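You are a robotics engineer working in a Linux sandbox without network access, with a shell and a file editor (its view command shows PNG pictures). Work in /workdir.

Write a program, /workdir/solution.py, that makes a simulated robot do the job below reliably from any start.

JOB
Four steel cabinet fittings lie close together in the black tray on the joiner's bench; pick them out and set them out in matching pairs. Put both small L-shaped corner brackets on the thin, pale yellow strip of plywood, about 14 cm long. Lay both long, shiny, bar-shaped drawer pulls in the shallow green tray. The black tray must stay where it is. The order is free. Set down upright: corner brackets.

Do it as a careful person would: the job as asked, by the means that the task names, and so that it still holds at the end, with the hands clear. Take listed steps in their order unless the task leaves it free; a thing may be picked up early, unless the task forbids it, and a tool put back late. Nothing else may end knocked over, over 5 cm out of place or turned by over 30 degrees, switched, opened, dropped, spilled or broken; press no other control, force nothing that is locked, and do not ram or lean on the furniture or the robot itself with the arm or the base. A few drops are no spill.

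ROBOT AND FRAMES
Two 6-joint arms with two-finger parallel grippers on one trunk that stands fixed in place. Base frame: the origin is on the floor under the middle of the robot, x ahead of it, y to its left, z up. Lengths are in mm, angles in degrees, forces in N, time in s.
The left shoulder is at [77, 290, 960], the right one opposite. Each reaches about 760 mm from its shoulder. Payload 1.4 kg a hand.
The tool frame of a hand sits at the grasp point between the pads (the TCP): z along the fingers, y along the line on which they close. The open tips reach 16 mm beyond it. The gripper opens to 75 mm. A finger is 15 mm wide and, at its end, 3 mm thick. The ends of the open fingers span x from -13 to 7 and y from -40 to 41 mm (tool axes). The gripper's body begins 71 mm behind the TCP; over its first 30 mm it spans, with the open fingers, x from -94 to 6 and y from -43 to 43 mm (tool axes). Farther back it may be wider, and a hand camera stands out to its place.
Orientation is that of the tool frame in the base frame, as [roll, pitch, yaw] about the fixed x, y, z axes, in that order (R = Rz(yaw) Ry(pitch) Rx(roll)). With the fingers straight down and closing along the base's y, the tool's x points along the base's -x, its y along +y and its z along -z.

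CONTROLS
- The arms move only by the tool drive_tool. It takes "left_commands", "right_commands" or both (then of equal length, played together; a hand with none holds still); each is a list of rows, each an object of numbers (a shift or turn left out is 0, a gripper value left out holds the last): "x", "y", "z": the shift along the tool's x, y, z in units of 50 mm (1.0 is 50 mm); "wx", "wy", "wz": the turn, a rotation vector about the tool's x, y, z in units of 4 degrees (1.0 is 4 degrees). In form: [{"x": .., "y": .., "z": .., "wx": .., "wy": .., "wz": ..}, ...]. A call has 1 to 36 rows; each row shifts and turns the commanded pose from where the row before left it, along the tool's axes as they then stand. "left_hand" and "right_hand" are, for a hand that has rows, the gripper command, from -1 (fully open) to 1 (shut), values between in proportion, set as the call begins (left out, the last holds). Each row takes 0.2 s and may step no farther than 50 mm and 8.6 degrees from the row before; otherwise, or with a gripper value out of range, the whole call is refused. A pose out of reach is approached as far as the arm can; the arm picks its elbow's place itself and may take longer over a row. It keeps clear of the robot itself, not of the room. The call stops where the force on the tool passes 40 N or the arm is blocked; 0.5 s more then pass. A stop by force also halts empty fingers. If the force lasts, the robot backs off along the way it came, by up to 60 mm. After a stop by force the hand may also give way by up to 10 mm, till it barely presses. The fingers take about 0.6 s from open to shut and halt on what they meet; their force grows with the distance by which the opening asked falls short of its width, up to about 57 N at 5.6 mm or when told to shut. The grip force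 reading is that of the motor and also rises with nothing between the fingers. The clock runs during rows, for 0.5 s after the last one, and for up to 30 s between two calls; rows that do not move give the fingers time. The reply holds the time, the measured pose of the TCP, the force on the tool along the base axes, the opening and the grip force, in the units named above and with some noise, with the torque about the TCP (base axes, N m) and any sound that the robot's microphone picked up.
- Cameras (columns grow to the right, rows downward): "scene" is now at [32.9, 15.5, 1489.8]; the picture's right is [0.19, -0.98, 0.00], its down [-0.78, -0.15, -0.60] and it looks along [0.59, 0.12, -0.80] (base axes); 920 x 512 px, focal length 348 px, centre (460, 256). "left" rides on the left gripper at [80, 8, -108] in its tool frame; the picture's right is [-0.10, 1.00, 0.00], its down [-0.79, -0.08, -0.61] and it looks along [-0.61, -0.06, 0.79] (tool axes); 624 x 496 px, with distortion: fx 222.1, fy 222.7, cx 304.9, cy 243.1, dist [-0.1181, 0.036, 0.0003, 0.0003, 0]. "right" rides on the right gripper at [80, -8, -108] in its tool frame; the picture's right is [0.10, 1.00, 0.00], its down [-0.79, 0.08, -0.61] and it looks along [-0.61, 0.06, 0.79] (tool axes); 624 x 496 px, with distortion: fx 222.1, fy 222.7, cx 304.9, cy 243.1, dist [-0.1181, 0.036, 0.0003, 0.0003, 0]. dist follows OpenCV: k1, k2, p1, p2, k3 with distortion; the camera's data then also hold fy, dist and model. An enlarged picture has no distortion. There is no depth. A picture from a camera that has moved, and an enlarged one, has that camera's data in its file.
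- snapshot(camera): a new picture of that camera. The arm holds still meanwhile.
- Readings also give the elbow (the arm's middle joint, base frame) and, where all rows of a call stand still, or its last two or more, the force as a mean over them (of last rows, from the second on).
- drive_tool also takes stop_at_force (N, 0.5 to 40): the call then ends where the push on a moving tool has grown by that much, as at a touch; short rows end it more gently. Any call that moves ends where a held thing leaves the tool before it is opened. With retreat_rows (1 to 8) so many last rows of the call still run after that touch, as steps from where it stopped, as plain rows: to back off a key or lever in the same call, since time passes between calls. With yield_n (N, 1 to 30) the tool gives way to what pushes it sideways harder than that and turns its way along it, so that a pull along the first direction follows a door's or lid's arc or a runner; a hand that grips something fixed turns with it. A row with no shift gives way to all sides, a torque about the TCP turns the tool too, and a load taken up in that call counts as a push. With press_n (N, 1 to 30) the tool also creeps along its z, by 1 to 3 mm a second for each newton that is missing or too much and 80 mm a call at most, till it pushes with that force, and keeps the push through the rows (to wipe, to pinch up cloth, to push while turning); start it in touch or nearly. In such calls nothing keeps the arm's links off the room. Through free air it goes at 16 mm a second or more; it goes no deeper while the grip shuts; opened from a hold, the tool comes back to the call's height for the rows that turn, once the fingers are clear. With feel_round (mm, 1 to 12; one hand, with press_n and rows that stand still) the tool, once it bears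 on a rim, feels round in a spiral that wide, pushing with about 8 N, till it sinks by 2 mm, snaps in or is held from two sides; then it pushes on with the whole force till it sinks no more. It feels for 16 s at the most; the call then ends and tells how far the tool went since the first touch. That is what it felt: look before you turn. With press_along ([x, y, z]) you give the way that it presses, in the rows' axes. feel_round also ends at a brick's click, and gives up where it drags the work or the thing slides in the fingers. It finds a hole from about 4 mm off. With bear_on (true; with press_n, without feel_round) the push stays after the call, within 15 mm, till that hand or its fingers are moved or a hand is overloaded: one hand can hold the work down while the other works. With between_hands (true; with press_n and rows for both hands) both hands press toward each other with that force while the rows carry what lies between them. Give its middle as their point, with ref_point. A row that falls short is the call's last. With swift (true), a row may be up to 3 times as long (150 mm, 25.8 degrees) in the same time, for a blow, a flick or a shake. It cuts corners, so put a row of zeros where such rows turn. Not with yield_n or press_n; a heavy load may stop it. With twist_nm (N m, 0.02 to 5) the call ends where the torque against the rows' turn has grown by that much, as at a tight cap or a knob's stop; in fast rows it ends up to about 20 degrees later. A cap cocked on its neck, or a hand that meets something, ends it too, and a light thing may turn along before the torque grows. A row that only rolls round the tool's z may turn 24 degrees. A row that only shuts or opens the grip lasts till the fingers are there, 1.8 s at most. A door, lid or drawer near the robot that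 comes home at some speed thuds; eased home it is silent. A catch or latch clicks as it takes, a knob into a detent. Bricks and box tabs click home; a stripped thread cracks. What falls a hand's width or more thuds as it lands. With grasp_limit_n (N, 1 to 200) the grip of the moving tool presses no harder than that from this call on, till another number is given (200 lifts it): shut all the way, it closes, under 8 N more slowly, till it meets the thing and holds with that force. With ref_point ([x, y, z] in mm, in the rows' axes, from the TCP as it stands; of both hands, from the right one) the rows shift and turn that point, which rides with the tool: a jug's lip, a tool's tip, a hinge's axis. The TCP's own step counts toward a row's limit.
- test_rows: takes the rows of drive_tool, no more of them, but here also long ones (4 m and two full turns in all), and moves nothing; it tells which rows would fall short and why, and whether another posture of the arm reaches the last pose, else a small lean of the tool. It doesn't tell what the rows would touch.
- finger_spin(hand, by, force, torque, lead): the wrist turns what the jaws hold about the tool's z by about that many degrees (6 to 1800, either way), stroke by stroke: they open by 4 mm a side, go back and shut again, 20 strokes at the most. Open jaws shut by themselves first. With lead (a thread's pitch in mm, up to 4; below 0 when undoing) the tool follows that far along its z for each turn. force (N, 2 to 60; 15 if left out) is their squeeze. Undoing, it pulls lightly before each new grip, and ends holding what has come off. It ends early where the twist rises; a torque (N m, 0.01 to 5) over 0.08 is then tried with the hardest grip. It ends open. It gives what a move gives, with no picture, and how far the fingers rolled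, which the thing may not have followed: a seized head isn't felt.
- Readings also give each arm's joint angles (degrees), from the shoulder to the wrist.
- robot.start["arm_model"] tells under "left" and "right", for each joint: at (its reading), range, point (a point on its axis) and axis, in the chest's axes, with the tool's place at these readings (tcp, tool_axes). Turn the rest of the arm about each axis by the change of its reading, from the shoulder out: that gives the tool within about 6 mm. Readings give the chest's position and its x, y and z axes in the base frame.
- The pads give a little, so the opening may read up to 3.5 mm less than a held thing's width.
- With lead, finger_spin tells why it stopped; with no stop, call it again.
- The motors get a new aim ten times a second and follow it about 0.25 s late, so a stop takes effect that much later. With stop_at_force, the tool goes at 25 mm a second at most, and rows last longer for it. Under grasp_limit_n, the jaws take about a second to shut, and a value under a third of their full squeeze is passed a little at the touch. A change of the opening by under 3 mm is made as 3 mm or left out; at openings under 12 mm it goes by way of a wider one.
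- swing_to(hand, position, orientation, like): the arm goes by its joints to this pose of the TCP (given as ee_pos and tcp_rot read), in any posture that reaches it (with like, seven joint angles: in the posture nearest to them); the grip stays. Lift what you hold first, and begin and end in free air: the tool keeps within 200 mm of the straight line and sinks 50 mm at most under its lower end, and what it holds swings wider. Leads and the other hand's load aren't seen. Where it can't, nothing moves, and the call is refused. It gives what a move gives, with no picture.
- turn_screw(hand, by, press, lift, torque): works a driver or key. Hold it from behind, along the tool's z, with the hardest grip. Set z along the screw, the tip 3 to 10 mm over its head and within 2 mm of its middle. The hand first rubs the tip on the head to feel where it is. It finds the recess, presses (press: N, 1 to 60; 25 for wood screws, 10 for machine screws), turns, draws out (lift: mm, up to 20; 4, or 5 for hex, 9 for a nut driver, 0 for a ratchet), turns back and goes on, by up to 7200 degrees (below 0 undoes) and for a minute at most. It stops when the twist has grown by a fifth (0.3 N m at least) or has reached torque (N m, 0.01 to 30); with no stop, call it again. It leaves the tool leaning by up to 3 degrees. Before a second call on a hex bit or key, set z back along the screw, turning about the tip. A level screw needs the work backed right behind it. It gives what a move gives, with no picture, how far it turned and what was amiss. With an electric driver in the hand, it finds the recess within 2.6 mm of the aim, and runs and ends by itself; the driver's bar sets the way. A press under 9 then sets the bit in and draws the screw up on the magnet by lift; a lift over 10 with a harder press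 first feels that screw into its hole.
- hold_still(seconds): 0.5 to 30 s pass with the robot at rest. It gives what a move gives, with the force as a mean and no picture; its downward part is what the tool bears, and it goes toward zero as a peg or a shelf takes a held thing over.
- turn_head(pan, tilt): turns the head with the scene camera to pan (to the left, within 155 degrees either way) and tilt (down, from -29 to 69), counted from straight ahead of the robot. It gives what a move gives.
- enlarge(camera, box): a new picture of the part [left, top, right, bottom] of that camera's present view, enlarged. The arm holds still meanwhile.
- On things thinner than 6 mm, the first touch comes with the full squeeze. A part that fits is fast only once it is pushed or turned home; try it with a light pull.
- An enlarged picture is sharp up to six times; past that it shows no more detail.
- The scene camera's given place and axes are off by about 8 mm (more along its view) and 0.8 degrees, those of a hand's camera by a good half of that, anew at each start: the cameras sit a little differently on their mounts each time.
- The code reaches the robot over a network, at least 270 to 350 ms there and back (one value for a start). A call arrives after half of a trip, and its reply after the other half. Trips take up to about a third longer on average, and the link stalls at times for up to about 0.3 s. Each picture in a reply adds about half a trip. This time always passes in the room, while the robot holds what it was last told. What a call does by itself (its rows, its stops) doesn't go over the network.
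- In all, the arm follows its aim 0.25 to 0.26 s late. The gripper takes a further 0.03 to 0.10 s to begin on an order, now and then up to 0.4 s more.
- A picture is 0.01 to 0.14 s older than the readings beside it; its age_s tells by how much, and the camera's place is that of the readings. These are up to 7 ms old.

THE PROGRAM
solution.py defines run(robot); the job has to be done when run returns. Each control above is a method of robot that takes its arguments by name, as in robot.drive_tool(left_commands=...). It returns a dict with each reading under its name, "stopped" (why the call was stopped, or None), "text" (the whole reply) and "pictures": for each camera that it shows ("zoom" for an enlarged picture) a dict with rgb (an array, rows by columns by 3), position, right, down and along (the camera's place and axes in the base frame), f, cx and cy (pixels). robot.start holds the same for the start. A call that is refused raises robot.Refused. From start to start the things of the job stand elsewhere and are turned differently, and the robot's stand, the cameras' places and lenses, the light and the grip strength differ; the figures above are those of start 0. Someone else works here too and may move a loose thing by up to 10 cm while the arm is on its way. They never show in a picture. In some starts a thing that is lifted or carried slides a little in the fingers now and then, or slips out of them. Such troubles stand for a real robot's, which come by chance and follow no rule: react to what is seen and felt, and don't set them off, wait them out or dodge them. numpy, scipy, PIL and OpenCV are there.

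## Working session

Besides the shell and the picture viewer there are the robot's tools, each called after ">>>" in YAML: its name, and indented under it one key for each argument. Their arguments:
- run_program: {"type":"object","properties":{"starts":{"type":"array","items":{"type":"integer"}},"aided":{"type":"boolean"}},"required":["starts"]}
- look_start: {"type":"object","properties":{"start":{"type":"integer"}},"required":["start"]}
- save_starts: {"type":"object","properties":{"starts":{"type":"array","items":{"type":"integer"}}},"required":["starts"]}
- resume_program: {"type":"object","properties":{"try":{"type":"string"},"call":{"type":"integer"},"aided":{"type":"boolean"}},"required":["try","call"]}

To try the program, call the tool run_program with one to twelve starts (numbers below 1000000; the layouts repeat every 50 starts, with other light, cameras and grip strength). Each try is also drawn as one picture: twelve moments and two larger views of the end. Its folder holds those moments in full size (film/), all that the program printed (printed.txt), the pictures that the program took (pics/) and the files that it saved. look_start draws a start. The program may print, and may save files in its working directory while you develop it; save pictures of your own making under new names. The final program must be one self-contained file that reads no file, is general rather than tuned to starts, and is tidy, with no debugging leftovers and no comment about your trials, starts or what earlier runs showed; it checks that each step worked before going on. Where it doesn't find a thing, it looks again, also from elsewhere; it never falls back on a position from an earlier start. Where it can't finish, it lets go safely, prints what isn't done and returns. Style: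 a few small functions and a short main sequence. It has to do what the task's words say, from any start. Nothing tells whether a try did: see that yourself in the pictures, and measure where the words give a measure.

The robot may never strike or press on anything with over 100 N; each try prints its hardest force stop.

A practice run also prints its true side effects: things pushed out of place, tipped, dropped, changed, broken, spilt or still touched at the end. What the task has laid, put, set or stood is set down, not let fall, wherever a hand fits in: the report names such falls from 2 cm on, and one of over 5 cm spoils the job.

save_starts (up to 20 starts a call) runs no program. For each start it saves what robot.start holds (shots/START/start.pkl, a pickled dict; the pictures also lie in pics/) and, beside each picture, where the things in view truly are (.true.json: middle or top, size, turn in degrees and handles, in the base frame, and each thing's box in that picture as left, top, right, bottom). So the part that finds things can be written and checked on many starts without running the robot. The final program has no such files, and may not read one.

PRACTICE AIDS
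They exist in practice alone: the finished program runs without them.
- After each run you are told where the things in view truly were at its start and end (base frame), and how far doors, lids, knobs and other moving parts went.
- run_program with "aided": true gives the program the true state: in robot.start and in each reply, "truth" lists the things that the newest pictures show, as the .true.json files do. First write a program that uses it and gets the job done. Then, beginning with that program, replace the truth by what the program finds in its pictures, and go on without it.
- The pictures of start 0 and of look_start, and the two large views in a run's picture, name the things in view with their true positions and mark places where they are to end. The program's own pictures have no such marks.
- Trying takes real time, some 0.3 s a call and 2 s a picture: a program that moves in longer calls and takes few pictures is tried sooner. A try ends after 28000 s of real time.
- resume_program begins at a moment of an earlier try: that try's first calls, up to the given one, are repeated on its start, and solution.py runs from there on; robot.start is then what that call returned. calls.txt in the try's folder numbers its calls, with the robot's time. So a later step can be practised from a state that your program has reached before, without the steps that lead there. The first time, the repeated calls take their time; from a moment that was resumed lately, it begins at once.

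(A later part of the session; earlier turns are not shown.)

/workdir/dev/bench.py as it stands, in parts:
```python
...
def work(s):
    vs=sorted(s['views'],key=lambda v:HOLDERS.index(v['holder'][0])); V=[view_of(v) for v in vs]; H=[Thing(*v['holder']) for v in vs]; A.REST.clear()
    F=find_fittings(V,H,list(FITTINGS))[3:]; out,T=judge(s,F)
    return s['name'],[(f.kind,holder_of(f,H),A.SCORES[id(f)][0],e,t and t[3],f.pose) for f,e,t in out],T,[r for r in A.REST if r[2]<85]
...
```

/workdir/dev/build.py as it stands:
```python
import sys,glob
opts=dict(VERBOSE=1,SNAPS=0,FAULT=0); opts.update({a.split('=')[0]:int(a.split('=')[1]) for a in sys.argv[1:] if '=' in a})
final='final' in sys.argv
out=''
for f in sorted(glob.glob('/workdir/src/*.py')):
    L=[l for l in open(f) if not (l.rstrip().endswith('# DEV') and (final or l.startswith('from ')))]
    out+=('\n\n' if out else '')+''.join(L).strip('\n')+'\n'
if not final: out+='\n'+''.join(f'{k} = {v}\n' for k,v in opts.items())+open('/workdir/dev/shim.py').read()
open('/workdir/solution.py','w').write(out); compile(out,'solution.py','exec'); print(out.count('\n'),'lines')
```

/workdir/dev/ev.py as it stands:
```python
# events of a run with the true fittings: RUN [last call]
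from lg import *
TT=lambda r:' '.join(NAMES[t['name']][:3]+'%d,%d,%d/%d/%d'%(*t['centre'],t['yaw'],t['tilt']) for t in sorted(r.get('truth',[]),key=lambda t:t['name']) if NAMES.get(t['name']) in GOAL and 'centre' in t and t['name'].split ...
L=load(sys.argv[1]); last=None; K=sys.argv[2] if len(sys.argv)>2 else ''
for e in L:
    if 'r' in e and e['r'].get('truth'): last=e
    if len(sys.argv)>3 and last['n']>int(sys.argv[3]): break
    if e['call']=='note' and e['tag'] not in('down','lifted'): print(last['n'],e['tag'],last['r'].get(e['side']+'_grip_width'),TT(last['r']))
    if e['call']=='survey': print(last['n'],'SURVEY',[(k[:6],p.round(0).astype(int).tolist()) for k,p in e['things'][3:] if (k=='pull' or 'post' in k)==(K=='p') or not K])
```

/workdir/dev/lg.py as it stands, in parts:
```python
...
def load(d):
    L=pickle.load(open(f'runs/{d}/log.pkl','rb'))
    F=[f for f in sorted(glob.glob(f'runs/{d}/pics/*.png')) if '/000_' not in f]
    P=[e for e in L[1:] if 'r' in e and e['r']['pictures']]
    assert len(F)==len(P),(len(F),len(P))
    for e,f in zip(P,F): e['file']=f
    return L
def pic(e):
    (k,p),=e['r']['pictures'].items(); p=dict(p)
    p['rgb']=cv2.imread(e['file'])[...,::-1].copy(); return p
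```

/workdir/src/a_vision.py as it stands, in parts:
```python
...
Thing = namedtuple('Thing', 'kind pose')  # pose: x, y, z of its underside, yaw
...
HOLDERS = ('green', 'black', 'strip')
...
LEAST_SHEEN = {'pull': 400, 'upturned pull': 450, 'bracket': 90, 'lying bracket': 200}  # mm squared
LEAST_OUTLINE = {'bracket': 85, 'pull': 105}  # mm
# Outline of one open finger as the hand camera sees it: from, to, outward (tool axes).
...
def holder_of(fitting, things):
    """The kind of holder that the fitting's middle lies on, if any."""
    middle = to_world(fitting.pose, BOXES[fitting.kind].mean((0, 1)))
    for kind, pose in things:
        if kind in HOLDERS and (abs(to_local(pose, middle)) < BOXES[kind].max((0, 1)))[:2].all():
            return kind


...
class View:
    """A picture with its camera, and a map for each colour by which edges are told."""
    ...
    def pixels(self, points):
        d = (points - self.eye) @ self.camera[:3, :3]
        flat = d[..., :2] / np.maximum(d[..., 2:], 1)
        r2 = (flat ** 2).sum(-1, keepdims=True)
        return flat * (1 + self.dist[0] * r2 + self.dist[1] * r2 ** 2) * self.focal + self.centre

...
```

>>> run_program:
  starts: [700234,700301,700303,700306,700309,700313,700318,700322,700327,700331]
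  aided: true

```text
start 700234: the program ran to its end; ended at 741 s after 270 calls; force stops 0; side effects: bracket a on the floor; bracket a was dropped, not set down; picture: runs/019_start700234/film.png
truly, at the start (base frame, mm): corner bracket middle [546.0, 57.0, 824.0], turned 0.0 degrees; plywood shim middle [485.0, -27.0, 804.0], turned 167.0 degrees; corner bracket middle [606.0, 57.0, 824.0], turned 0.0 degrees; steel drawer pull middle [580.0, 90.0, 809.0], turned 0.0 degrees; kit tray top [590.0, 220.0, 804.0], turned 0.0 degrees; steel drawer pull middle [585.0, 124.0, 809.0], turned 0.0 degrees; kit tray middle [590.0, 220.0, 815.0], turned 0.0 degrees; screw tray middle [590.0, 90.0, 822.0], turned 0.0 degrees
truly, at the end (base frame, mm): corner bracket middle [289.0, -94.0, 20.0], turned 45.0 degrees; plywood shim middle [558.0, -92.0, 804.0], turned 168.0 degrees; corner bracket middle [530.0, -86.0, 828.0], turned 78.0 degrees; steel drawer pull middle [593.0, 205.0, 809.0], turned 0.0 degrees; kit tray top [590.0, 220.0, 804.0], turned 0.0 degrees; steel drawer pull middle [590.0, 248.0, 809.0], turned 0.0 degrees; kit tray middle [590.0, 220.0, 815.0], turned 0.0 degrees; ash caul middle [660.0, 350.0, 817.0], turned -5.0 degrees
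l pull 4; l bracket 4; screw 0.53 Setback: the strip holder is not where it was.
[dropped at 0.58] Setback: the bracket has slipped out.
(bracket 18) l pull 3; (bracket 13) l bracket 3; screw 0.52 (bracket 12) Setback: not all fittings are in sight.
(lying bracket 0) Setback: not all fittings are in sight.
(bracket 24) Setback: not all fittings are in sight.
(bracket 14) Setback: not all fittings are in sight.
(bracket 18) Setback: not all fittings are in sight.
(lying bracket 11) Setback: not all fittings are in sight.
(bracket 17) Setback: not all fittings are in sight.
Not set down in its place: bracket
cpu 453 s

start 700301: the program ran to its end; ended at 477 s after 226 calls; force stops 0; side effects: none; picture: runs/019_start700301/film.png
truly, at the start (base frame, mm): corner bracket middle [496.0, -43.0, 824.0], turned 0.0 degrees; plywood shim middle [520.0, -243.0, 804.0], turned -151.0 degrees; corner bracket middle [556.0, -43.0, 824.0], turned 0.0 degrees; steel drawer pull middle [530.0, -10.0, 809.0], turned 0.0 degrees; kit tray top [540.0, 120.0, 804.0], turned 0.0 degrees; steel drawer pull middle [535.0, 24.0, 809.0], turned 0.0 degrees; kit tray middle [540.0, 120.0, 815.0], turned 0.0 degrees; screw tray middle [540.0, -10.0, 822.0], turned 0.0 degrees; ash caul middle [610.0, 250.0, 817.0], turned -5.0 degrees
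truly, at the end (base frame, mm): corner bracket middle [551.0, -228.0, 828.0], turned -61.0 degrees; plywood shim middle [520.0, -243.0, 804.0], turned -150.0 degrees; corner bracket middle [492.0, -258.0, 828.0], turned -151.0 degrees; steel drawer pull middle [540.0, 105.0, 809.0], turned 0.0 degrees; kit tray top [540.0, 120.0, 804.0], turned 0.0 degrees; steel drawer pull middle [540.0, 149.0, 809.0], turned 0.0 degrees; ash caul middle [610.0, 250.0, 817.0], turned -5.0 degrees; kit tray middle [540.0, 120.0, 815.0], turned 0.0 degrees; bed slat middle [694.0, 420.0, 848.0], turned -4.0 degrees; bed slat middle [705.0, 370.0, 820.0], turned -4.0 degrees; bed slat middle [707.0, 438.0, 820.0], turned -4.0 degrees; mitred rail middle [654.0, -613.0, 822.0], turned 33.0 degrees; bed slat middle [720.0, 470.0, 864.0], turned -4.0 degrees; bed slat middle [704.0, 538.0, 864.0], turned -4.0 degrees; bed slat middle [694.0, 556.0, 848.0], turned -4.0 degrees
l pull 4; r bracket 4; screw 0.54 l pull 4; r bracket 4; screw 0.53 [dropped at 0.91] Setback: the bracket has slipped out.
r bracket 4; screw 1.09 (bracket 80) (bracket 80) done
cpu 198 s

start 700303: the program ran to its end; ended at 769 s after 278 calls; force stops 0; side effects: bracket a tipped; bracket a was dropped, not set down; picture: runs/019_start700303/film.png
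truly, at the start (base frame, mm): corner bracket middle [496.0, 7.0, 824.0], turned 0.0 degrees; plywood shim middle [446.0, -83.0, 804.0], turned -176.0 degrees; corner bracket middle [556.0, 7.0, 824.0], turned 0.0 degrees; steel drawer pull middle [530.0, 40.0, 809.0], turned 0.0 degrees; kit tray top [499.0, 173.0, 804.0], turned -177.0 degrees; steel drawer pull middle [535.0, 74.0, 809.0], turned 0.0 degrees; kit tray middle [499.0, 173.0, 815.0], turned -177.0 degrees; screw tray middle [540.0, 40.0, 822.0], turned 0.0 degrees; ash caul middle [610.0, 300.0, 817.0], turned -5.0 degrees
truly, at the end (base frame, mm): corner bracket middle [414.0, -89.0, 828.0], turned 4.0 degrees; plywood shim middle [446.0, -83.0, 804.0], turned -176.0 degrees; corner bracket middle [504.0, -49.0, 820.0], turned -33.0 degrees; steel drawer pull middle [502.0, 159.0, 809.0], turned 4.0 degrees; kit tray top [499.0, 173.0, 804.0], turned -177.0 degrees; steel drawer pull middle [499.0, 201.0, 809.0], turned 3.0 degrees; kit tray middle [499.0, 173.0, 815.0], turned -177.0 degrees; ash caul middle [610.0, 300.0, 817.0], turned -5.0 degrees; bed slat middle [694.0, 470.0, 848.0], turned -4.0 degrees; mitred rail middle [654.0, -563.0, 822.0], turned 33.0 degrees; bed slat middle [705.0, 420.0, 820.0], turned -4.0 degrees; bed slat middle [707.0, 488.0, 820.0], turned -4.0 degrees
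l pull 4; l bracket 4; screw 0.96 [dropped at 0.32] Setback: the bracket has slipped out.
(lying bracket 42) l pull 3; Setback: the pull has slipped out.
(lying bracket 80) l bracket 3; screw 0.55 (lying bracket 82) r pull 3; (lying bracket 79) Setback: not all fittings are in sight.
(lying bracket 55) Setback: not all fittings are in sight.
(lying bracket 37) Setback: not all fittings are in sight.
(lying bracket 77) Setback: not all fittings are in sight.
(lying bracket 58) Setback: not all fittings are in sight.
(lying bracket 38) Setback: not all fittings are in sight.
(lying bracket 81) Setback: not all fittings are in sight.
Not set down in its place: bracket
cpu 474 s

start 700306: the program ran to its end; ended at 456 s after 218 calls; force stops 0; side effects: none; picture: runs/019_start700306/film.png
truly, at the start (base frame, mm): corner bracket middle [496.0, 57.0, 824.0], turned 0.0 degrees; plywood shim middle [503.0, -141.0, 804.0], turned 126.0 degrees; corner bracket middle [556.0, 57.0, 824.0], turned 0.0 degrees; steel drawer pull middle [530.0, 90.0, 809.0], turned 0.0 degrees; kit tray top [504.0, 225.0, 804.0], turned 174.0 degrees; steel drawer pull middle [535.0, 124.0, 809.0], turned 0.0 degrees; kit tray middle [504.0, 225.0, 815.0], turned 174.0 degrees; screw tray middle [540.0, 90.0, 822.0], turned 0.0 degrees; ash caul middle [610.0, 350.0, 817.0], turned -5.0 degrees
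truly, at the end (base frame, mm): corner bracket middle [484.0, -116.0, 828.0], turned -54.0 degrees; plywood shim middle [503.0, -141.0, 804.0], turned 126.0 degrees; corner bracket middle [529.0, -165.0, 828.0], turned -51.0 degrees; steel drawer pull middle [503.0, 209.0, 809.0], turned -5.0 degrees; kit tray top [504.0, 225.0, 804.0], turned 174.0 degrees; steel drawer pull middle [508.0, 253.0, 809.0], turned -5.0 degrees; kit tray middle [504.0, 225.0, 815.0], turned 174.0 degrees; ash caul middle [610.0, 350.0, 817.0], turned -5.0 degrees; mitred rail middle [654.0, -513.0, 822.0], turned 33.0 degrees; screw tray middle [540.0, 90.0, 822.0], turned 0.0 degrees; bed slat middle [694.0, 520.0, 848.0], turned -4.0 degrees; bed slat middle [705.0, 470.0, 820.0], turned -4.0 degrees
l pull 4; r bracket 4; screw 0.46 l pull 4; l bracket 4; screw 0.72 [dropped at 0.02] Setback: the bracket has slipped out.
r bracket 4; screw 0.59 done
cpu 168 s

start 700309: the program ran to its end; ended at 441 s after 207 calls; force stops 0; side effects: none; picture: runs/019_start700309/film.png
truly, at the start (base frame, mm): corner bracket middle [496.0, 7.0, 824.0], turned 0.0 degrees; plywood shim middle [561.0, -199.0, 804.0], turned -94.0 degrees; corner bracket middle [556.0, 7.0, 824.0], turned 0.0 degrees; steel drawer pull middle [530.0, 40.0, 809.0], turned 0.0 degrees; kit tray top [540.0, 170.0, 804.0], turned 0.0 degrees; steel drawer pull middle [535.0, 74.0, 809.0], turned 0.0 degrees; kit tray middle [540.0, 170.0, 815.0], turned 0.0 degrees; screw tray middle [540.0, 40.0, 822.0], turned 0.0 degrees; ash caul middle [610.0, 300.0, 817.0], turned -5.0 degrees
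truly, at the end (base frame, mm): corner bracket middle [561.0, -232.0, 828.0], turned -93.0 degrees; plywood shim middle [561.0, -199.0, 804.0], turned -94.0 degrees; corner bracket middle [567.0, -167.0, 828.0], turned -95.0 degrees; steel drawer pull middle [542.0, 197.0, 809.0], turned 0.0 degrees; kit tray top [540.0, 170.0, 804.0], turned 0.0 degrees; steel drawer pull middle [541.0, 155.0, 809.0], turned 0.0 degrees; ash caul middle [610.0, 300.0, 817.0], turned -5.0 degrees; kit tray middle [540.0, 170.0, 815.0], turned 0.0 degrees; mitred rail middle [654.0, -563.0, 822.0], turned 33.0 degrees; bed slat middle [694.0, 470.0, 848.0], turned -4.0 degrees; bed slat middle [705.0, 420.0, 820.0], turned -4.0 degrees
r bracket 4; screw 0.43 l pull 4; l pull 4; r bracket 4; screw 0.47 [dropped at 0.02] Setback: the bracket has slipped out.
r bracket 4; screw 0.49 done
cpu 166 s

start 700313: the program ran to its end; ended at 481 s after 216 calls; force stops 0; side effects: none; picture: runs/019_start700313/film.png
truly, at the start (base frame, mm): corner bracket middle [446.0, -43.0, 824.0], turned 0.0 degrees; plywood shim middle [391.0, -168.0, 804.0], turned 102.0 degrees; corner bracket middle [506.0, -43.0, 824.0], turned 0.0 degrees; steel drawer pull middle [480.0, -10.0, 809.0], turned 0.0 degrees; kit tray top [498.0, 126.0, 804.0], turned 1.0 degrees; steel drawer pull middle [485.0, 24.0, 809.0], turned 0.0 degrees; kit tray middle [498.0, 126.0, 815.0], turned 1.0 degrees; screw tray middle [490.0, -10.0, 822.0], turned 0.0 degrees; ash caul middle [560.0, 250.0, 817.0], turned -5.0 degrees
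truly, at the end (base frame, mm): corner bracket middle [401.0, -201.0, 828.0], turned -78.0 degrees; plywood shim middle [391.0, -168.0, 804.0], turned 102.0 degrees; corner bracket middle [382.0, -134.0, 828.0], turned 12.0 degrees; steel drawer pull middle [500.0, 113.0, 809.0], turned 2.0 degrees; kit tray top [498.0, 126.0, 804.0], turned 1.0 degrees; steel drawer pull middle [497.0, 155.0, 809.0], turned 2.0 degrees; ash caul middle [560.0, 250.0, 817.0], turned -5.0 degrees; bed slat middle [644.0, 420.0, 848.0], turned -4.0 degrees; kit tray middle [498.0, 126.0, 815.0], turned 1.0 degrees; bed slat middle [655.0, 370.0, 820.0], turned -4.0 degrees; bed slat middle [670.0, 470.0, 864.0], turned -4.0 degrees; bed slat middle [657.0, 438.0, 820.0], turned -4.0 degrees; bed slat middle [654.0, 538.0, 864.0], turned -4.0 degrees; bed slat middle [644.0, 556.0, 848.0], turned -4.0 degrees; mitred rail middle [604.0, -613.0, 822.0], turned 33.0 degrees; bed slat middle [655.0, 588.0, 880.0], turned -4.0 degrees
r bracket 4; screw 0.25 [dropped at 0.02] Setback: the bracket has slipped out.
l pull 4; r bracket 4; screw 0.33 l bracket 4; screw 0.76 l pull 4; done
cpu 179 s

start 700318: the program ran to its end; ended at 431 s after 209 calls; force stops 0; side effects: none; picture: runs/019_start700318/film.png
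truly, at the start (base frame, mm): corner bracket middle [496.0, 7.0, 824.0], turned 0.0 degrees; plywood shim middle [555.0, -145.0, 804.0], turned 136.0 degrees; corner bracket middle [556.0, 7.0, 824.0], turned 0.0 degrees; steel drawer pull middle [530.0, 40.0, 809.0], turned 0.0 degrees; kit tray top [540.0, 170.0, 804.0], turned 0.0 degrees; steel drawer pull middle [535.0, 74.0, 809.0], turned 0.0 degrees; kit tray middle [540.0, 170.0, 815.0], turned 0.0 degrees; screw tray middle [540.0, 40.0, 822.0], turned 0.0 degrees; ash caul middle [610.0, 300.0, 817.0], turned -5.0 degrees
truly, at the end (base frame, mm): corner bracket middle [531.0, -122.0, 828.0], turned -43.0 degrees; plywood shim middle [555.0, -145.0, 804.0], turned 137.0 degrees; corner bracket middle [582.0, -165.0, 828.0], turned -43.0 degrees; steel drawer pull middle [541.0, 198.0, 809.0], turned 0.0 degrees; kit tray top [540.0, 170.0, 804.0], turned 0.0 degrees; steel drawer pull middle [540.0, 154.0, 809.0], turned 0.0 degrees; ash caul middle [610.0, 300.0, 817.0], turned -5.0 degrees; kit tray middle [540.0, 170.0, 815.0], turned 0.0 degrees; mitred rail middle [654.0, -563.0, 822.0], turned 33.0 degrees; bed slat middle [694.0, 470.0, 848.0], turned -4.0 degrees; bed slat middle [705.0, 420.0, 820.0], turned -4.0 degrees
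r bracket 4; screw 0.30 l pull 4; l pull 4; r bracket 4; screw 0.36 [dropped at 0.02] Setback: the bracket has slipped out.
r bracket 4; screw 0.30 done
cpu 164 s

start 700322: the program ran to its end; ended at 485 s after 213 calls; force stops 0; side effects: none; picture: runs/019_start700322/film.png
truly, at the start (base frame, mm): corner bracket middle [446.0, 7.0, 824.0], turned 0.0 degrees; plywood shim middle [467.0, -113.0, 804.0], turned 174.0 degrees; corner bracket middle [506.0, 7.0, 824.0], turned 0.0 degrees; steel drawer pull middle [480.0, 40.0, 809.0], turned 0.0 degrees; kit tray top [490.0, 170.0, 804.0], turned 0.0 degrees; steel drawer pull middle [485.0, 74.0, 809.0], turned 0.0 degrees; kit tray middle [490.0, 170.0, 815.0], turned 0.0 degrees; screw tray middle [490.0, 40.0, 822.0], turned 0.0 degrees; ash caul middle [560.0, 300.0, 817.0], turned -5.0 degrees
truly, at the end (base frame, mm): corner bracket middle [503.0, -116.0, 828.0], turned -5.0 degrees; plywood shim middle [467.0, -113.0, 804.0], turned 174.0 degrees; corner bracket middle [436.0, -109.0, 828.0], turned -6.0 degrees; steel drawer pull middle [491.0, 199.0, 809.0], turned 0.0 degrees; kit tray top [490.0, 170.0, 804.0], turned 0.0 degrees; steel drawer pull middle [490.0, 156.0, 809.0], turned 0.0 degrees; ash caul middle [560.0, 300.0, 817.0], turned -5.0 degrees; kit tray middle [490.0, 170.0, 815.0], turned 0.0 degrees; mitred rail middle [604.0, -563.0, 822.0], turned 33.0 degrees; bed slat middle [644.0, 470.0, 848.0], turned -4.0 degrees; bed slat middle [655.0, 420.0, 820.0], turned -4.0 degrees; bed slat middle [657.0, 488.0, 820.0], turned -4.0 degrees; bed slat middle [670.0, 520.0, 864.0], turned -4.0 degrees; bed slat middle [654.0, 588.0, 864.0], turned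 -4.0 degrees; bed slat middle [644.0, 606.0, 848.0], turned -4.0 degrees; screw tray middle [490.0, 43.0, 822.0], turned 0.0 degrees
l bracket 4; screw 0.88 [dropped at 0.50] Setback: the bracket has slipped out.
(bracket 137) l pull 4; (bracket 134) r bracket 4; screw 0.30 r bracket 4; screw 0.40 l pull 4; done
cpu 194 s

start 700327: the program ran to its end; ended at 524 s after 238 calls; force stops 0; side effects: none; picture: runs/019_start700327/film.png
truly, at the start (base frame, mm): corner bracket middle [446.0, -43.0, 824.0], turned 0.0 degrees; plywood shim middle [449.0, -218.0, 804.0], turned -173.0 degrees; corner bracket middle [506.0, -43.0, 824.0], turned 0.0 degrees; steel drawer pull middle [480.0, -10.0, 809.0], turned 0.0 degrees; kit tray top [497.0, 117.0, 804.0], turned 178.0 degrees; steel drawer pull middle [485.0, 24.0, 809.0], turned 0.0 degrees; kit tray middle [497.0, 117.0, 815.0], turned 178.0 degrees; screw tray middle [490.0, -10.0, 822.0], turned 0.0 degrees; ash caul middle [560.0, 250.0, 817.0], turned -5.0 degrees
truly, at the end (base frame, mm): corner bracket middle [416.0, -222.0, 828.0], turned 7.0 degrees; plywood shim middle [449.0, -218.0, 804.0], turned -173.0 degrees; corner bracket middle [479.0, -214.0, 828.0], turned -83.0 degrees; steel drawer pull middle [497.0, 102.0, 809.0], turned -2.0 degrees; kit tray top [497.0, 117.0, 804.0], turned 178.0 degrees; steel drawer pull middle [498.0, 146.0, 809.0], turned -3.0 degrees; ash caul middle [560.0, 250.0, 817.0], turned -5.0 degrees; bed slat middle [644.0, 420.0, 848.0], turned -4.0 degrees; kit tray middle [497.0, 117.0, 815.0], turned 178.0 degrees; bed slat middle [655.0, 370.0, 820.0], turned -4.0 degrees; bed slat middle [670.0, 470.0, 864.0], turned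 -4.0 degrees; bed slat middle [657.0, 438.0, 820.0], turned -4.0 degrees; bed slat middle [654.0, 538.0, 864.0], turned -4.0 degrees; bed slat middle [644.0, 556.0, 848.0], turned -4.0 degrees; mitred rail middle [604.0, -613.0, 822.0], turned 33.0 degrees; bed slat middle [655.0, 588.0, 880.0], turned -4.0 degrees
r bracket 4; screw 0.40 l pull 4; Setback: the pull has slipped out.
l pull 4; r bracket 4; screw 0.41 [dropped at 0.02] Setback: the bracket has slipped out.
r pull 4; l bracket 4; screw 0.73 done
cpu 193 s

start 700331: the program ran to its end; ended at 754 s after 268 calls; force stops 0; side effects: bracket a was dropped, not set down; picture: runs/019_start700331/film.png
truly, at the start (base frame, mm): corner bracket middle [546.0, 57.0, 824.0], turned 0.0 degrees; plywood shim middle [492.0, -74.0, 804.0], turned -118.0 degrees; corner bracket middle [606.0, 57.0, 824.0], turned 0.0 degrees; steel drawer pull middle [580.0, 90.0, 809.0], turned 0.0 degrees; kit tray top [590.0, 220.0, 804.0], turned 0.0 degrees; steel drawer pull middle [585.0, 124.0, 809.0], turned 0.0 degrees; kit tray middle [590.0, 220.0, 815.0], turned 0.0 degrees; screw tray middle [590.0, 90.0, 822.0], turned 0.0 degrees
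truly, at the end (base frame, mm): corner bracket middle [481.0, 1.0, 825.0], turned 10.0 degrees; plywood shim middle [492.0, -74.0, 804.0], turned -118.0 degrees; corner bracket middle [515.0, -49.0, 828.0], turned 62.0 degrees; steel drawer pull middle [595.0, 204.0, 809.0], turned 0.0 degrees; kit tray top [590.0, 220.0, 804.0], turned 0.0 degrees; steel drawer pull middle [591.0, 248.0, 809.0], turned 0.0 degrees; kit tray middle [590.0, 220.0, 815.0], turned 0.0 degrees; ash caul middle [660.0, 350.0, 817.0], turned -5.0 degrees
l pull 4; l bracket 4; screw 0.53 [dropped at 0.70] Setback: the bracket has slipped out.
(bracket 77) l pull 3; (bracket 79) l bracket 3; screw 0.50 (bracket 58) Setback: not all fittings are in sight.
(bracket 52) Setback: not all fittings are in sight.
(bracket 56) Setback: not all fittings are in sight.
(bracket 69) Setback: not all fittings are in sight.
(bracket 44) Setback: not all fittings are in sight.
(bracket 48) Setback: not all fittings are in sight.
(bracket 61) Setback: not all fittings are in sight.
(bracket 46) Setback: not all fittings are in sight.
Not set down in its place: bracket
cpu 487 s
```

```bash
cd /workdir && python3 dev/ev.py 019_start700303 b 2>&1 | cut -c1-170 | head -8; python3 dev/ev.py 019_start700331 b 2>&1 | cut -c1-170| head -6; python3 dev/ev.py 019_start700234 b 2>&1 | cut -c1-170| head -6; cat dev/lg.py | head -20; ls runs/019_start700303/pics | sed -n 1,200p | tr '\n' ' ' | cut -c1-1500; python3 - <<'EOF'
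import pickle
R=pickle.load(open('/workdir/dev/res.pkl','rb'))
print(sorted([(r[2],r[0],n[4:],len(T)) for n,F,T,rest in R for r in rest if r[1]>100])[::-1][:30])
EOF
```

```text
20 SURVEY [('bracke', [535, -1, 804, 269]), ('bracke', [475, 0, 804, 271])]
33 shut 10.0 bra496,8,824/0/0 bra556,8,824/0/0
46 placed 10.0 bra496,8,824/0/0 bra556,8,824/0/0
47 opened 22.0 bra496,8,824/0/0 bra556,8,824/0/0
59 SURVEY [('bracke', [535, 0, 804, 268]), ('bracke', [475, 1, 804, 270])]
71 shut 2.0 bra496,8,824/0/0 bra558,7,824/-2/1
87 SURVEY [('bracke', [476, -1, 804, 271])]
100 shut 10.0 bra497,9,824/0/0 bra504,-49,820/-33/77
20 SURVEY [('bracke', [590, 45, 804, 271]), ('bracke', [530, 44, 804, 271])]
33 shut 10.1 bra546,58,824/0/0 bra606,58,824/0/0
47 placed 10.1 bra546,58,824/0/0 bra606,58,824/0/0
48 opened 22.1 bra546,58,824/0/0 bra606,58,824/0/0
60 SURVEY [('bracke', [588, 44, 804, 270]), ('bracke', [528, 46, 804, 270])]
73 shut 2.0 bra546,58,824/0/1 bra606,58,824/0/0
20 SURVEY [('bracke', [532, 58, 804, 271]), ('bracke', [592, 58, 804, 271])]
33 shut 10.1 bra546,58,824/0/0 bra606,58,824/0/0
47 placed 10.1 bra546,58,824/0/0 bra606,58,824/0/0
48 opened 21.8 bra546,58,824/0/0 bra606,58,824/0/0
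60 SURVEY [('bracke', [532, 60, 804, 270]), ('bracke', [592, 60, 804, 270])]
76 shut 2.0 bra548,58,824/0/0 bra606,58,824/0/0
from tv import *
from c_main import *
import glob
def load(d):
    L=pickle.load(open(f'runs/{d}/log.pkl','rb'))
    F=[f for f in sorted(glob.glob(f'runs/{d}/pics/*.png')) if '/000_' not in f]
    P=[e for e in L[1:] if 'r' in e and e['r']['pictures']]
    assert len(F)==len(P),(len(F),len(P))
    for e,f in zip(P,F): e['file']=f
    return L
def pic(e):
    (k,p),=e['r']['pictures'].items(); p=dict(p)
    p['rgb']=cv2.imread(e['file'])[...,::-1].copy(); return p
000_left.json 000_left.png 000_right.json 000_right.png 000_scene.json 000_scene.png 003_zoom.json 003_zoom.png 006_zoom.json 006_zoom.png 008_zoom.json 008_zoom.png 012_zoom.json 012_zoom.png 014_zoom.json 014_zoom.png 017_zoom.json 017_zoom.png 019_scene.json 019_scene.png 020_zoom.json 020_zoom.png 021_zoom.json 021_zoom.png 022_zoom.json 022_zoom.png 023_zoom.json 023_zoom.png 027_left.json 027_left.png 031_left.json 031_left.png 048_left.json 048_left.png 052_left.json 052_left.png 068_scene.json 068_scene.png 069_zoom.json 069_zoom.png 070_zoom.json 070_zoom.png 071_zoom.json 071_zoom.png 072_zoom.json 072_zoom.png 076_left.json 076_left.png 080_left.json 080_left.png 093_zoom.json 093_zoom.png 101_scene.json 101_scene.png 102_zoom.json 102_zoom.png 103_zoom.json 103_zoom.png 104_zoom.json 104_zoom.png 105_zoom.json 105_zoom.png 109_left.json 109_left.png 112_left.json 112_left.png 133_scene.json 133_scene.png 134_zoom.json 134_zoom.png 135_zoom.json 135_zoom.png 136_zoom.json 136_zoom.png 137_zoom.json 137_zoom.png 141_left.json 141_left.png 144_left.json 144_left.png 159_zoom.json 159_zoom.png 161_left.json 161_left.png 165_left.json 165_left.png 181_scene.json 181_scene.png 182_zoom.json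 182_zoom.png 183_zoom.json 183_zoom.png 184_zoom.json 184_zoom.png 185_zoom.json 185_zoom.png 189_right.json 189_right.png 192_right.json 192_right.png 207_right.json 207_right.png 212_right.json 212_right.png 227_scene.json 227_scene.png 228_zoom.json 228_zoom.png 229_zoom.json 229_
[(83, 'upturned pull', '55372:6', 1), (83, 'pull', '264109:5', 1), (80, 'bracket', '700213:1', 1), (78, 'pull', '489240:4', 1), (77, 'pull', '489240:3', 1), (65, 'bracket', '814651:0', 1), (46, 'pull', '155536:4', 1), (46, 'bracket', '155536:0', 1), (39, 'lying bracket', '945662:5', 1), (33, 'pull', '155536:5', 1), (33, 'lying bracket', '700213:3', 1), (32, 'lying bracket', '945662:6', 1), (29, 'bracket', '700213:2', 1), (27, 'lying bracket', '700213:4', 1), (25, 'pull', '155536:6', 1), (24, 'lying bracket', '700142:1', 1), (19, 'lying bracket', '700218:2', 1), (18, 'lying bracket', '945662:4', 1), (18, 'lying bracket', '700218:1', 1), (17, 'lying bracket', '945662:3', 1), (14, 'pull', '348820:3', 1), (14, 'bracket', '700209:1', 1), (13, 'pull', '348820:2', 1), (-2, 'lying bracket', '700240:3', 1)]
```

```bash
cd /workdir && cat > dev/crop.py <<'EOF'
# close-ups of true fittings in the surveys: RUN:survey:x,y ...
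from lg import *
tiles=[]
for a in sys.argv[1:]:
    d,k,xy=a.split(':'); L=load(d); p=np.array([*map(float,xy.split(',')),820])
    i=[j for j,e in enumerate(L) if e['call']=='views'][int(k)]; V=L[i]; pics=[e for e in L[:i] if 'file' in e][-3:]
    best=None
    for e,c in zip(pics,V['cameras']):
        v=View(pic(e)); v.camera=c; uv=v.pixels(p); m=min(*uv,*(np.array(v.rgb.shape[1::-1])-uv))
        if best is None or m>best[0]: best=m,e,uv
    im=cv2.copyMakeBorder(cv2.imread(best[1]['file']),150,150,150,150,0); u,w=(best[2]+150).astype(int)
    tiles.append(cv2.resize(im[w-130:w+130,u-130:u+130],(390,390),interpolation=cv2.INTER_CUBIC))
while len(tiles)%3: tiles.append(tiles[0]*0)
cv2.imwrite('dev/m.png',np.vstack([np.hstack(tiles[i:i+3]) for i in range(0,len(tiles),3)]))
EOF
python3 dev/crop.py 019_start700303:3:504,-49 019_start700331:2:481,1 019_start700301:-1:520,-243; python3 - <<'EOF'
import sys; sys.path.insert(0,'/workdir/dev')
from lg import *
for d in ('019_start700303','019_start700331','019_start700234'):
    L=load(d); t=[e for e in L if 'r' in e and e['r'].get('truth')]
    seen=[]
    for e in t:
        s=[(np.round(x['centre']).tolist(),round(x['yaw']),round(x['tilt'])) for x in e['r']['truth'] if x['name']=='corner bracket']
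        if s and s not in seen: seen.append(s)
    print(d,seen[-4:])
L=load('019_start700301'); V=[e for e in L if e['call']=='views'][-1]; print(V['rest'],[(f[0][0],f[0][1].round(),round(f[1])) for f in V['found']]); print([e for e in L if e['call']=='survey'][-1]['things'][3:])
EOF
```

```text
019_start700303 [[([413.0, -87.0, 832.0], 4, 1), ([504.0, -49.0, 820.0], -33, 77)], [([414.0, -88.0, 828.0], 4, 1), ([504.0, -49.0, 820.0], -33, 77)], [([414.0, -89.0, 828.0], 4, 1), ([504.0, -49.0, 820.0], -33, 77)], [([414.0, -89.0, 828.0], 4, 0), ([504.0, -49.0, 820.0], -33, 77)]]
019_start700331 [[([481.0, 1.0, 825.0], 10, 18), ([512.0, -47.0, 828.0], 63, 1)], [([481.0, 1.0, 825.0], 10, 18), ([513.0, -48.0, 828.0], 63, 1)], [([481.0, 1.0, 825.0], 10, 18), ([515.0, -49.0, 829.0], 63, 2)], [([481.0, 1.0, 825.0], 10, 18), ([515.0, -49.0, 828.0], 62, 0)]]
019_start700234 [[([289.0, -94.0, 20.0], 45, 0), ([529.0, -85.0, 830.0], 78, 0)], [([289.0, -94.0, 20.0], 45, 0), ([529.0, -86.0, 830.0], 78, 1)], [([289.0, -94.0, 20.0], 45, 0), ([530.0, -85.0, 831.0], 78, 0)], [([289.0, -94.0, 20.0], 45, 0), ([530.0, -86.0, 828.0], 78, 0)]]
[('bracket', 85, 171), ('bracket', 85, 80), ('bracket', 160, 80)] [('bracket', array([ 503., -251.,  808.,  119.]), 171), ('pull', array([536.,  90., 804.,  -0.]), 1211), ('pull', array([537., 132., 804.,   1.]), 1259)]
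[('bracket', array([ 503.41, -250.77,  808.  ,  119.45])), ('pull', array([536.11,  90.32, 804.  ,  -0.44])), ('pull', array([536.87, 132.36, 804.  ,   0.9 ])), ('bracket', array([ 536.3 , -214.02,  808.  ,  207.99]))]
```

View /workdir/dev/m.png

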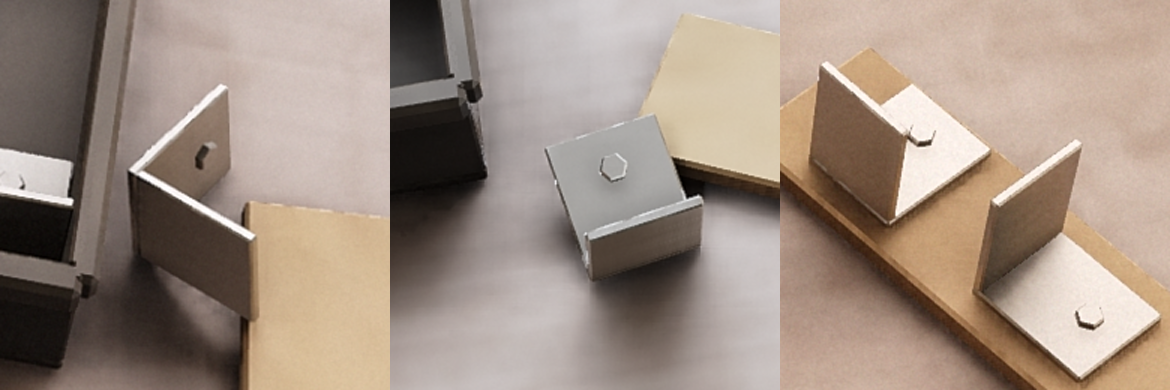

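```bash
cd /workdir && cp dev/res.pkl dev/res_all.pkl && cat > dev/bl.py <<'EOF'
from bench import *
old={r[0]:r for r in pickle.load(open('dev/res_all.pkl','rb'))}
def w2(s):
    A.LEAST_OUTLINE.update(bracket=55,pull=70); return work(s)
if __name__=='__main__':
    R=Pool(2).map(w2,[s for s in S if any(r[1]>100 for r in old[s['name']][3])],1)
    for n,F,T,rest in R:
        print(n[4:],['%s/%s a%.0f e%.0f t%s'%(k,w,a,e,t) for k,w,a,e,t,_ in F if a<106 or e>6],'MISS',[(t[0][:3],t[1].round().astype(int).tolist(),t[3]) for t in T],[r[2] for r in rest if r[1]>100])
EOF
timeout 570 python3 dev/bl.py
```

```text
155536:0 [] MISS [('bra', [547, -52, 824], 0)] [46]
155536:4 ['bracket/strip a100 e1 t0'] MISS [('pul', [639, 38, 813], 141)] [50]
155536:5 [] MISS [('pul', [646, 36, 813], 141)] [34]
155536:6 ['bracket/strip a102 e1 t0'] MISS [('pul', [640, 37, 813], 141)] [28]
264109:5 ['pull/None a84 e10 t178'] MISS [] [84]
348820:2 ['pull/black a1157 e11 t2', 'upturned pull/black a450 e7 t178'] MISS [] []
348820:3 ['pull/black a1161 e11 t2'] MISS [('pul', [479, 116, 820], 178)] [12]
489240:3 ['pull/None a74 e10 t178'] MISS [] [74]
489240:4 ['pull/None a77 e9 t178'] MISS [] [77]
55372:6 ['upturned pull/green a88 e13 t90'] MISS [] []
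814651:0 ['bracket/black a66 e2 t0'] MISS [] [66]
945662:3 [] MISS [('bra', [526, -70, 806], 144)] [-5]
945662:4 [] MISS [('bra', [524, -69, 806], 144)] [-4]
945662:5 [] MISS [('bra', [532, -66, 806], 144)] [38]
945662:6 [] MISS [('bra', [528, -66, 806], 144)] [5]
700142:1 [] MISS [('bra', [301, -424, 987], 27)] [17]
700209:1 [] MISS [('bra', [512, 21, 829], 52)] [14]
700213:1 ['bracket/black a80 e24 t60'] MISS [] [80]
700213:2 [] MISS [('bra', [512, -40, 828], 62)] [27]
700213:3 [] MISS [('bra', [512, -40, 828], 60)] [18]
700213:4 [] MISS [('bra', [511, -40, 828], 60)] [18]
700218:1 [] MISS [('bra', [498, 13, 824], 0)] [47]
700218:2 ['bracket/black a78 e1 t0'] MISS [] [78]
700240:3 [] MISS [('bra', [290, -427, 986], 24)] [5]
```

```bash
cd /workdir && sed -i "s/LEAST_OUTLINE = {'bracket': 85, 'pull': 105}/LEAST_OUTLINE = {'bracket': 60, 'pull': 75}/" src/a_vision.py && grep -n "^LEAST_OUTLINE" src/a_vision.py && python3 dev/build.py FAULT=2
```

```text
51:LEAST_OUTLINE = {'bracket': 60, 'pull': 75}  # mm
1152 lines
```

>>> run_program:
  starts: [700303,700331]
  aided: true

```text
start 700303: the program ran to its end; ended at 1021 s after 375 calls; force stops 0; side effects: pull a tipped; bracket a tipped; steel drawer pull was let fall 5 cm into its place; picture: runs/020_start700303/film.png
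truly, at the start (base frame, mm): corner bracket middle [496.0, 7.0, 824.0], turned 0.0 degrees; plywood shim middle [446.0, -83.0, 804.0], turned -176.0 degrees; corner bracket middle [556.0, 7.0, 824.0], turned 0.0 degrees; steel drawer pull middle [530.0, 40.0, 809.0], turned 0.0 degrees; kit tray top [499.0, 173.0, 804.0], turned -177.0 degrees; steel drawer pull middle [535.0, 74.0, 809.0], turned 0.0 degrees; kit tray middle [499.0, 173.0, 815.0], turned -177.0 degrees; screw tray middle [540.0, 40.0, 822.0], turned 0.0 degrees; ash caul middle [610.0, 300.0, 817.0], turned -5.0 degrees
truly, at the end (base frame, mm): corner bracket middle [414.0, -87.0, 828.0], turned 4.0 degrees; plywood shim middle [446.0, -83.0, 804.0], turned -176.0 degrees; corner bracket middle [517.0, -45.0, 822.0], turned -1.0 degrees; steel drawer pull middle [501.0, 143.0, 809.0], turned 2.0 degrees; kit tray top [500.0, 173.0, 804.0], turned -177.0 degrees; steel drawer pull middle [498.0, 202.0, 809.0], turned 3.0 degrees; kit tray middle [500.0, 173.0, 815.0], turned -177.0 degrees; ash caul middle [610.0, 300.0, 817.0], turned -5.0 degrees; mitred rail middle [654.0, -563.0, 822.0], turned 33.0 degrees; bed slat middle [694.0, 470.0, 848.0], turned -4.0 degrees; bed slat middle [705.0, 420.0, 820.0], turned -4.0 degrees
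l pull 4; l bracket 4; screw 0.71 [dropped at 0.32] Setback: the bracket has slipped out.
(lying bracket 18) l pull 3; Setback: the pull has slipped out.
(lying bracket 63) l bracket 4; screw 0.49 (lying bracket 60) r pull 4; Setback: the pull has slipped out.
(lying bracket 37) l pull 4; (lying bracket 42) l lying bracket 4; Setback: the fingers met something above the lying bracket.
(lying bracket 12) l lying bracket 4; Setback: the fingers met something above the lying bracket.
(lying bracket 81) l lying bracket 4; Setback: the fingers met something above the lying bracket.
(lying bracket 37) l lying bracket 4; Setback: the fingers met something above the lying bracket.
(lying bracket 13) r lying bracket 4; Setback: the nearest holder is not where it was.
(lying bracket 81) l lying bracket 4; Setback: the fingers met something above the lying bracket.
Not set down in its place: bracket
cpu 526 s

start 700331: the program ran to its end; ended at 649 s after 296 calls; force stops 0; side effects: none; picture: runs/020_start700331/film.png
truly, at the start (base frame, mm): corner bracket middle [546.0, 57.0, 824.0], turned 0.0 degrees; plywood shim middle [492.0, -74.0, 804.0], turned -118.0 degrees; corner bracket middle [606.0, 57.0, 824.0], turned 0.0 degrees; steel drawer pull middle [580.0, 90.0, 809.0], turned 0.0 degrees; kit tray top [590.0, 220.0, 804.0], turned 0.0 degrees; steel drawer pull middle [585.0, 124.0, 809.0], turned 0.0 degrees; kit tray middle [590.0, 220.0, 815.0], turned 0.0 degrees; screw tray middle [590.0, 90.0, 822.0], turned 0.0 degrees
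truly, at the end (base frame, mm): corner bracket middle [479.0, -103.0, 828.0], turned -118.0 degrees; plywood shim middle [492.0, -74.0, 804.0], turned -118.0 degrees; corner bracket middle [511.0, -46.0, 828.0], turned 62.0 degrees; steel drawer pull middle [589.0, 203.0, 809.0], turned 0.0 degrees; kit tray top [590.0, 220.0, 804.0], turned 0.0 degrees; steel drawer pull middle [593.0, 246.0, 809.0], turned -1.0 degrees; kit tray middle [590.0, 220.0, 815.0], turned 0.0 degrees; ash caul middle [660.0, 350.0, 817.0], turned -5.0 degrees
l pull 4; l bracket 4; screw 0.51 [dropped at 0.70] Setback: the bracket has slipped out.
(lying bracket 175) l bracket 4; screw 0.57 (lying bracket 176) l pull 4; (lying bracket 178) r lying bracket 4; r bracket 4; screw 0.00 l bracket 4; screw 1.01 done
cpu 249 s
```

```bash
cd /workdir && python3 dev/ev.py 020_start700303 p 260 2>&1 | cut -c1-190
```

```text
20 SURVEY [('pull', [528, 22, 804, 0]), ('pull', [532, 56, 804, 0])]
33 shut 10.0 pul530,41,809/0/2 pul535,75,809/0/2
46 placed 10.0 pul530,41,809/0/2 pul497,201,810/3/0
47 opened 22.0 pul530,41,809/0/2 pul497,201,809/3/2
59 SURVEY [('pull', [495, 180, 804, 4]), ('pull', [527, 23, 804, 0])]
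70 shut 2.0 pul530,41,809/0/2 pul497,201,809/3/2
86 SURVEY [('pull', [496, 180, 804, 4]), ('pull', [528, 24, 804, 0])]
99 shut 10.0 pul530,41,809/-1/1 pul497,201,809/3/2
112 SURVEY [('pull', [498, 176, 804, 4]), ('pull', [522, 42, 804, 181])]
125 shut 2.0 pul521,42,809/1/178 pul497,201,809/3/2
140 placed 2.0 pul521,42,809/0/178 pul497,201,809/3/2
141 opened 14.0 pul521,42,809/0/178 pul497,201,809/3/2
153 SURVEY [('pull', [497, 177, 804, 4]), ('pull', [520, 43, 804, 180])]
167 shut 10.0 pul521,41,809/0/179 pul497,201,809/3/2
186 SURVEY [('pull', [495, 178, 804, 4]), ('pull', [492, 152, 804, 169])]
199 shut 10.0 pul492,149,809/-11/179 pul498,202,809/3/2
213 placed 10.0 pul501,143,809/2/179 pul498,202,809/3/2
214 opened 22.0 pul501,143,809/2/178 pul498,202,809/3/2
232 SURVEY [('pull', [498, 145, 804, 182]), ('pull', [496, 179, 804, 4])]
```

```bash
cd /workdir && python3 - <<'EOF'
import sys; sys.path.insert(0,'/workdir/dev')
from lg import *
L=load('020_start700303')
for e in L:
    if 'r' in e and 166<=e['n']<=180 or 'r' in e and 199<=e['n']<=214:
        r=e['r']; s='right' if e['n']<190 else 'left'
        print(e['n'],e['call'],len(e['kw'].get(s+'_commands',[])),r.get(s+'_ee_pos'),r.get(s+'_grip_width'),r.get('stopped'),[(np.round(x['centre']).astype(int).tolist(),round(x['tilt'])) for x in r.get('truth',[]) if 'pull' in x['name']][:2])
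EOF
grep -l "let fall" runs/*/*.txt runs/*/*.json 2>/dev/null | head; ls runs/020_start700303
```

```text
166 drive_tool 2 [514.0, 56.5, 824.4] 27.0 None [([521, 42, 809], 178), ([497, 201, 809], 2)]
167 drive_tool 5 [514.2, 56.0, 824.5] 10.0 None [([521, 41, 809], 179), ([497, 201, 809], 2)]
168 drive_tool 3 [513.4, 55.8, 825.1] 10.0 None [([520, 40, 810], 179), ([497, 201, 809], 2)]
169 drive_tool 3 [513.4, 54.6, 826.3] 10.0 None [([519, 40, 810], 179), ([497, 201, 809], 2)]
170 drive_tool 4 [513.8, 55.7, 843.8] 10.0 None [([520, 41, 828], 179), ([497, 201, 809], 2)]
171 drive_tool 5 [514.4, 56.2, 882.6] 10.0 None [([520, 41, 866], 179), ([497, 201, 809], 2)]
172 drive_tool 6 [487.1, 160.4, 916.3] 0.0 stopped in row 6 (right hand): the held thing left the tool; the commanded pose is now the measured one [([492, 150, 809], 180), ([497, 201, 809], 2)]
173 drive_tool 3 [463.4, 156.8, 951.4] 0.0 None [([492, 150, 809], 180), ([497, 201, 809], 2)]
174 drive_tool 18 [297.1, -398.9, 1001.6] 0.0 None [([492, 150, 809], 180), ([497, 201, 809], 2)]
175 turn_head 0 [297.2, -398.9, 1001.6] 0.0 None [([492, 150, 809], 180), ([497, 201, 809], 2)]
176 snapshot 0 None None None [([492, 150, 809], 180), ([497, 201, 809], 2)]
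177 enlarge 0 None None None [([492, 150, 809], 180), ([497, 201, 809], 2)]
178 enlarge 0 None None None [([492, 150, 809], 180), ([497, 201, 809], 2)]
179 enlarge 0 None None None [([492, 150, 809], 180), ([497, 201, 809], 2)]
180 enlarge 0 None None None [([492, 150, 809], 180), ([497, 201, 809], 2)]
199 drive_tool 5 [492.2, 158.9, 823.0] 10.0 None [([492, 149, 809], 179), ([498, 202, 809], 2)]
200 drive_tool 2 [492.0, 159.1, 823.5] 10.0 None [([492, 149, 809], 179), ([498, 202, 809], 2)]
201 drive_tool 3 [490.1, 159.8, 827.3] 10.0 None [([490, 150, 813], 179), ([498, 202, 809], 2)]
202 drive_tool 4 [493.4, 158.9, 849.2] 10.0 None [([493, 149, 835], 179), ([498, 202, 809], 2)]
203 drive_tool 5 [491.7, 159.2, 878.1] 10.0 None [([491, 150, 864], 179), ([498, 202, 809], 2)]
204 drive_tool 4 [498.7, 154.7, 897.1] 10.0 None [([502, 147, 883], 179), ([498, 202, 809], 2)]
205 drive_tool 2 [497.4, 155.5, 888.5] 10.0 None [([501, 148, 874], 179), ([498, 202, 809], 2)]
206 snapshot 0 None None None [([501, 148, 874], 179), ([498, 202, 809], 2)]
207 drive_tool 2 [497.3, 151.1, 882.7] 10.0 None [([501, 144, 869], 179), ([498, 202, 809], 2)]
208 drive_tool 3 [498.5, 151.8, 864.3] 10.0 None [([502, 144, 850], 179), ([498, 202, 809], 2)]
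209 snapshot 0 None None None [([502, 144, 850], 179), ([498, 202, 809], 2)]
210 drive_tool 3 [498.9, 152.6, 854.1] 10.0 None [([502, 144, 840], 179), ([498, 202, 809], 2)]
211 drive_tool 4 [497.9, 152.8, 839.1] 10.0 None [([501, 144, 825], 179), ([498, 202, 809], 2)]
212 drive_tool 4 [498.2, 152.0, 823.4] 10.0 None [([501, 143, 809], 179), ([498, 202, 809], 2)]
213 drive_tool 2 [498.3, 152.2, 823.8] 10.0 None [([501, 143, 809], 179), ([498, 202, 809], 2)]
214 drive_tool 5 [498.4, 152.2, 823.8] 22.0 None [([501, 143, 809], 178), ([498, 202, 809], 2)]
calls.txt
film
film.png
log.pkl
pics
printed.txt
solution.py
```

```bash
cd /workdir && cat > dev/falls.py <<'EOF'
# where did things that left the fingers come to lie?
from lg import *
import os,re
n=0
for d in sorted(glob.glob('runs/0[012]*_start*')):
    k=int(d[5:8])
    if k<8 or not os.path.exists(d+'/log.pkl'): continue
    n+=1; L=pickle.load(open(d+'/log.pkl','rb')); prev=None; H=None
    for i,e in enumerate(L):
        if e['call']=='survey': H=[Thing(*t) for t in e['things'] if t[0] in HOLDERS]
        if 'r' in e and e['r'].get('stopped') and 'left the tool' in e['r']['stopped'] and not any(k.endswith('_hand') for k in e['kw']):
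            s='left' if 'left_commands' in e['kw'] else 'right'; p=np.array(e['r'][s+'_ee_pos'])
            w=prev['r'][s+'_grip_width']
            print(d[5:],'pull' if w>5 else 'bra',p.round().astype(int),'over',holder_of(Thing('bracket',np.r_[p,0]),H))
        if 'r' in e and 'left_ee_pos' in e['r']: prev=e
print(n)
EOF
python3 dev/falls.py
```

```text
012_start733439 pull [479  79 881] over black
012_start733439 pull [418 198 893] over green
013_start778820 bra [519 -52 927] over None
014_start165470 pull [478  78 881] over black
014_start55372 pull [481  28 886] over black
016_start700027 pull [474 -29 852] over black
016_start700031 pull [585 109 850] over black
018_start700209 bra [540 -94 901] over None
018_start700247 pull [557  76 889] over black
019_start700303 pull [530  26 852] over black
019_start700327 pull [474 -28 888] over black
020_start700303 pull [506 114 896] over green
020_start700303 pull [487 160 916] over green
88
```

```bash
cd /workdir && python3 dev/ev.py 019_start700301 b 2>&1 | cut -c1-150 | tail -7; cat > dev/heights.py <<'EOF'
# true height of the load's underside along the carry (aided runs)
from lg import *
import os
out={'pull':[],'bra':[]}
for d in sorted(glob.glob('runs/01[6-9]_start*')):
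    L=pickle.load(open(d+'/log.pkl','rb'))
    for i,e in enumerate(L):
        if e['call']=='note' and e['tag']=='lifted':
            zs=[]; s=e['side']
            for f in [[g for g in L[:i] if 'r' in g][-1]]+L[i:]:
                if f['call']=='note' and f['tag']=='placed': break
                if f['call']=='survey': zs=[]; break
                if f['call']=='drive_tool' and f['r'].get('truth'):
                    k='pull' if f['r'][s+'_grip_width']>5 else 'bra'; p=np.array(f['r'][s+'_ee_pos'])
                    c=[np.array(t['centre']) for t in f['r']['truth'] if k in t['name'] and 'centre' in t and np.linalg.norm(t['centre']-p)<50]
                    if c: zs.append((max(x[2] for x in c)-800-(5 if k=='pull' else 20)))
                if f['call']=='snapshot' and len(zs)>1: out[k].append((zs[0],zs[1],zs[-1],len(zs))); break
for k,a in out.items(): print(k,len(a)); print(np.percentile(a,[0,5,50,95,100],axis=0).round().T)
EOF
python3 dev/heights.py
```

```text
147 SURVEY [('bracke', [501, -252, 808, 119]), ('bracke', [470, -46, 804, 269])]
162 shut 2.0 bra497,-42,824/-1/0 bra492,-258,828/-151/0
178 SURVEY [('bracke', [503, -250, 808, 120]), ('bracke', [529, -204, 808, 215])]
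192 shut 2.0 bra546,-217,828/-55/0 bra492,-258,828/-151/0
207 placed 2.0 bra551,-228,828/-61/0 bra492,-258,828/-151/0
208 opened 14.0 bra551,-228,828/-61/0 bra492,-258,828/-151/0
226 SURVEY [('bracke', [503, -251, 808, 119]), ('bracke', [536, -214, 808, 208])]
pull 64
[[58. 59. 62. 66. 68.]
 [53. 68. 72. 90. 92.]
 [64. 68. 71. 74. 75.]
 [ 2.  2.  2.  3.  3.]]
bra 99
[[ 49.  58.  62.  67.  70.]
 [ 54.  61.  72.  85. 107.]
 [ 54.  59.  69.  79.  98.]
 [  2.   2.   2.   3.   3.]]
```

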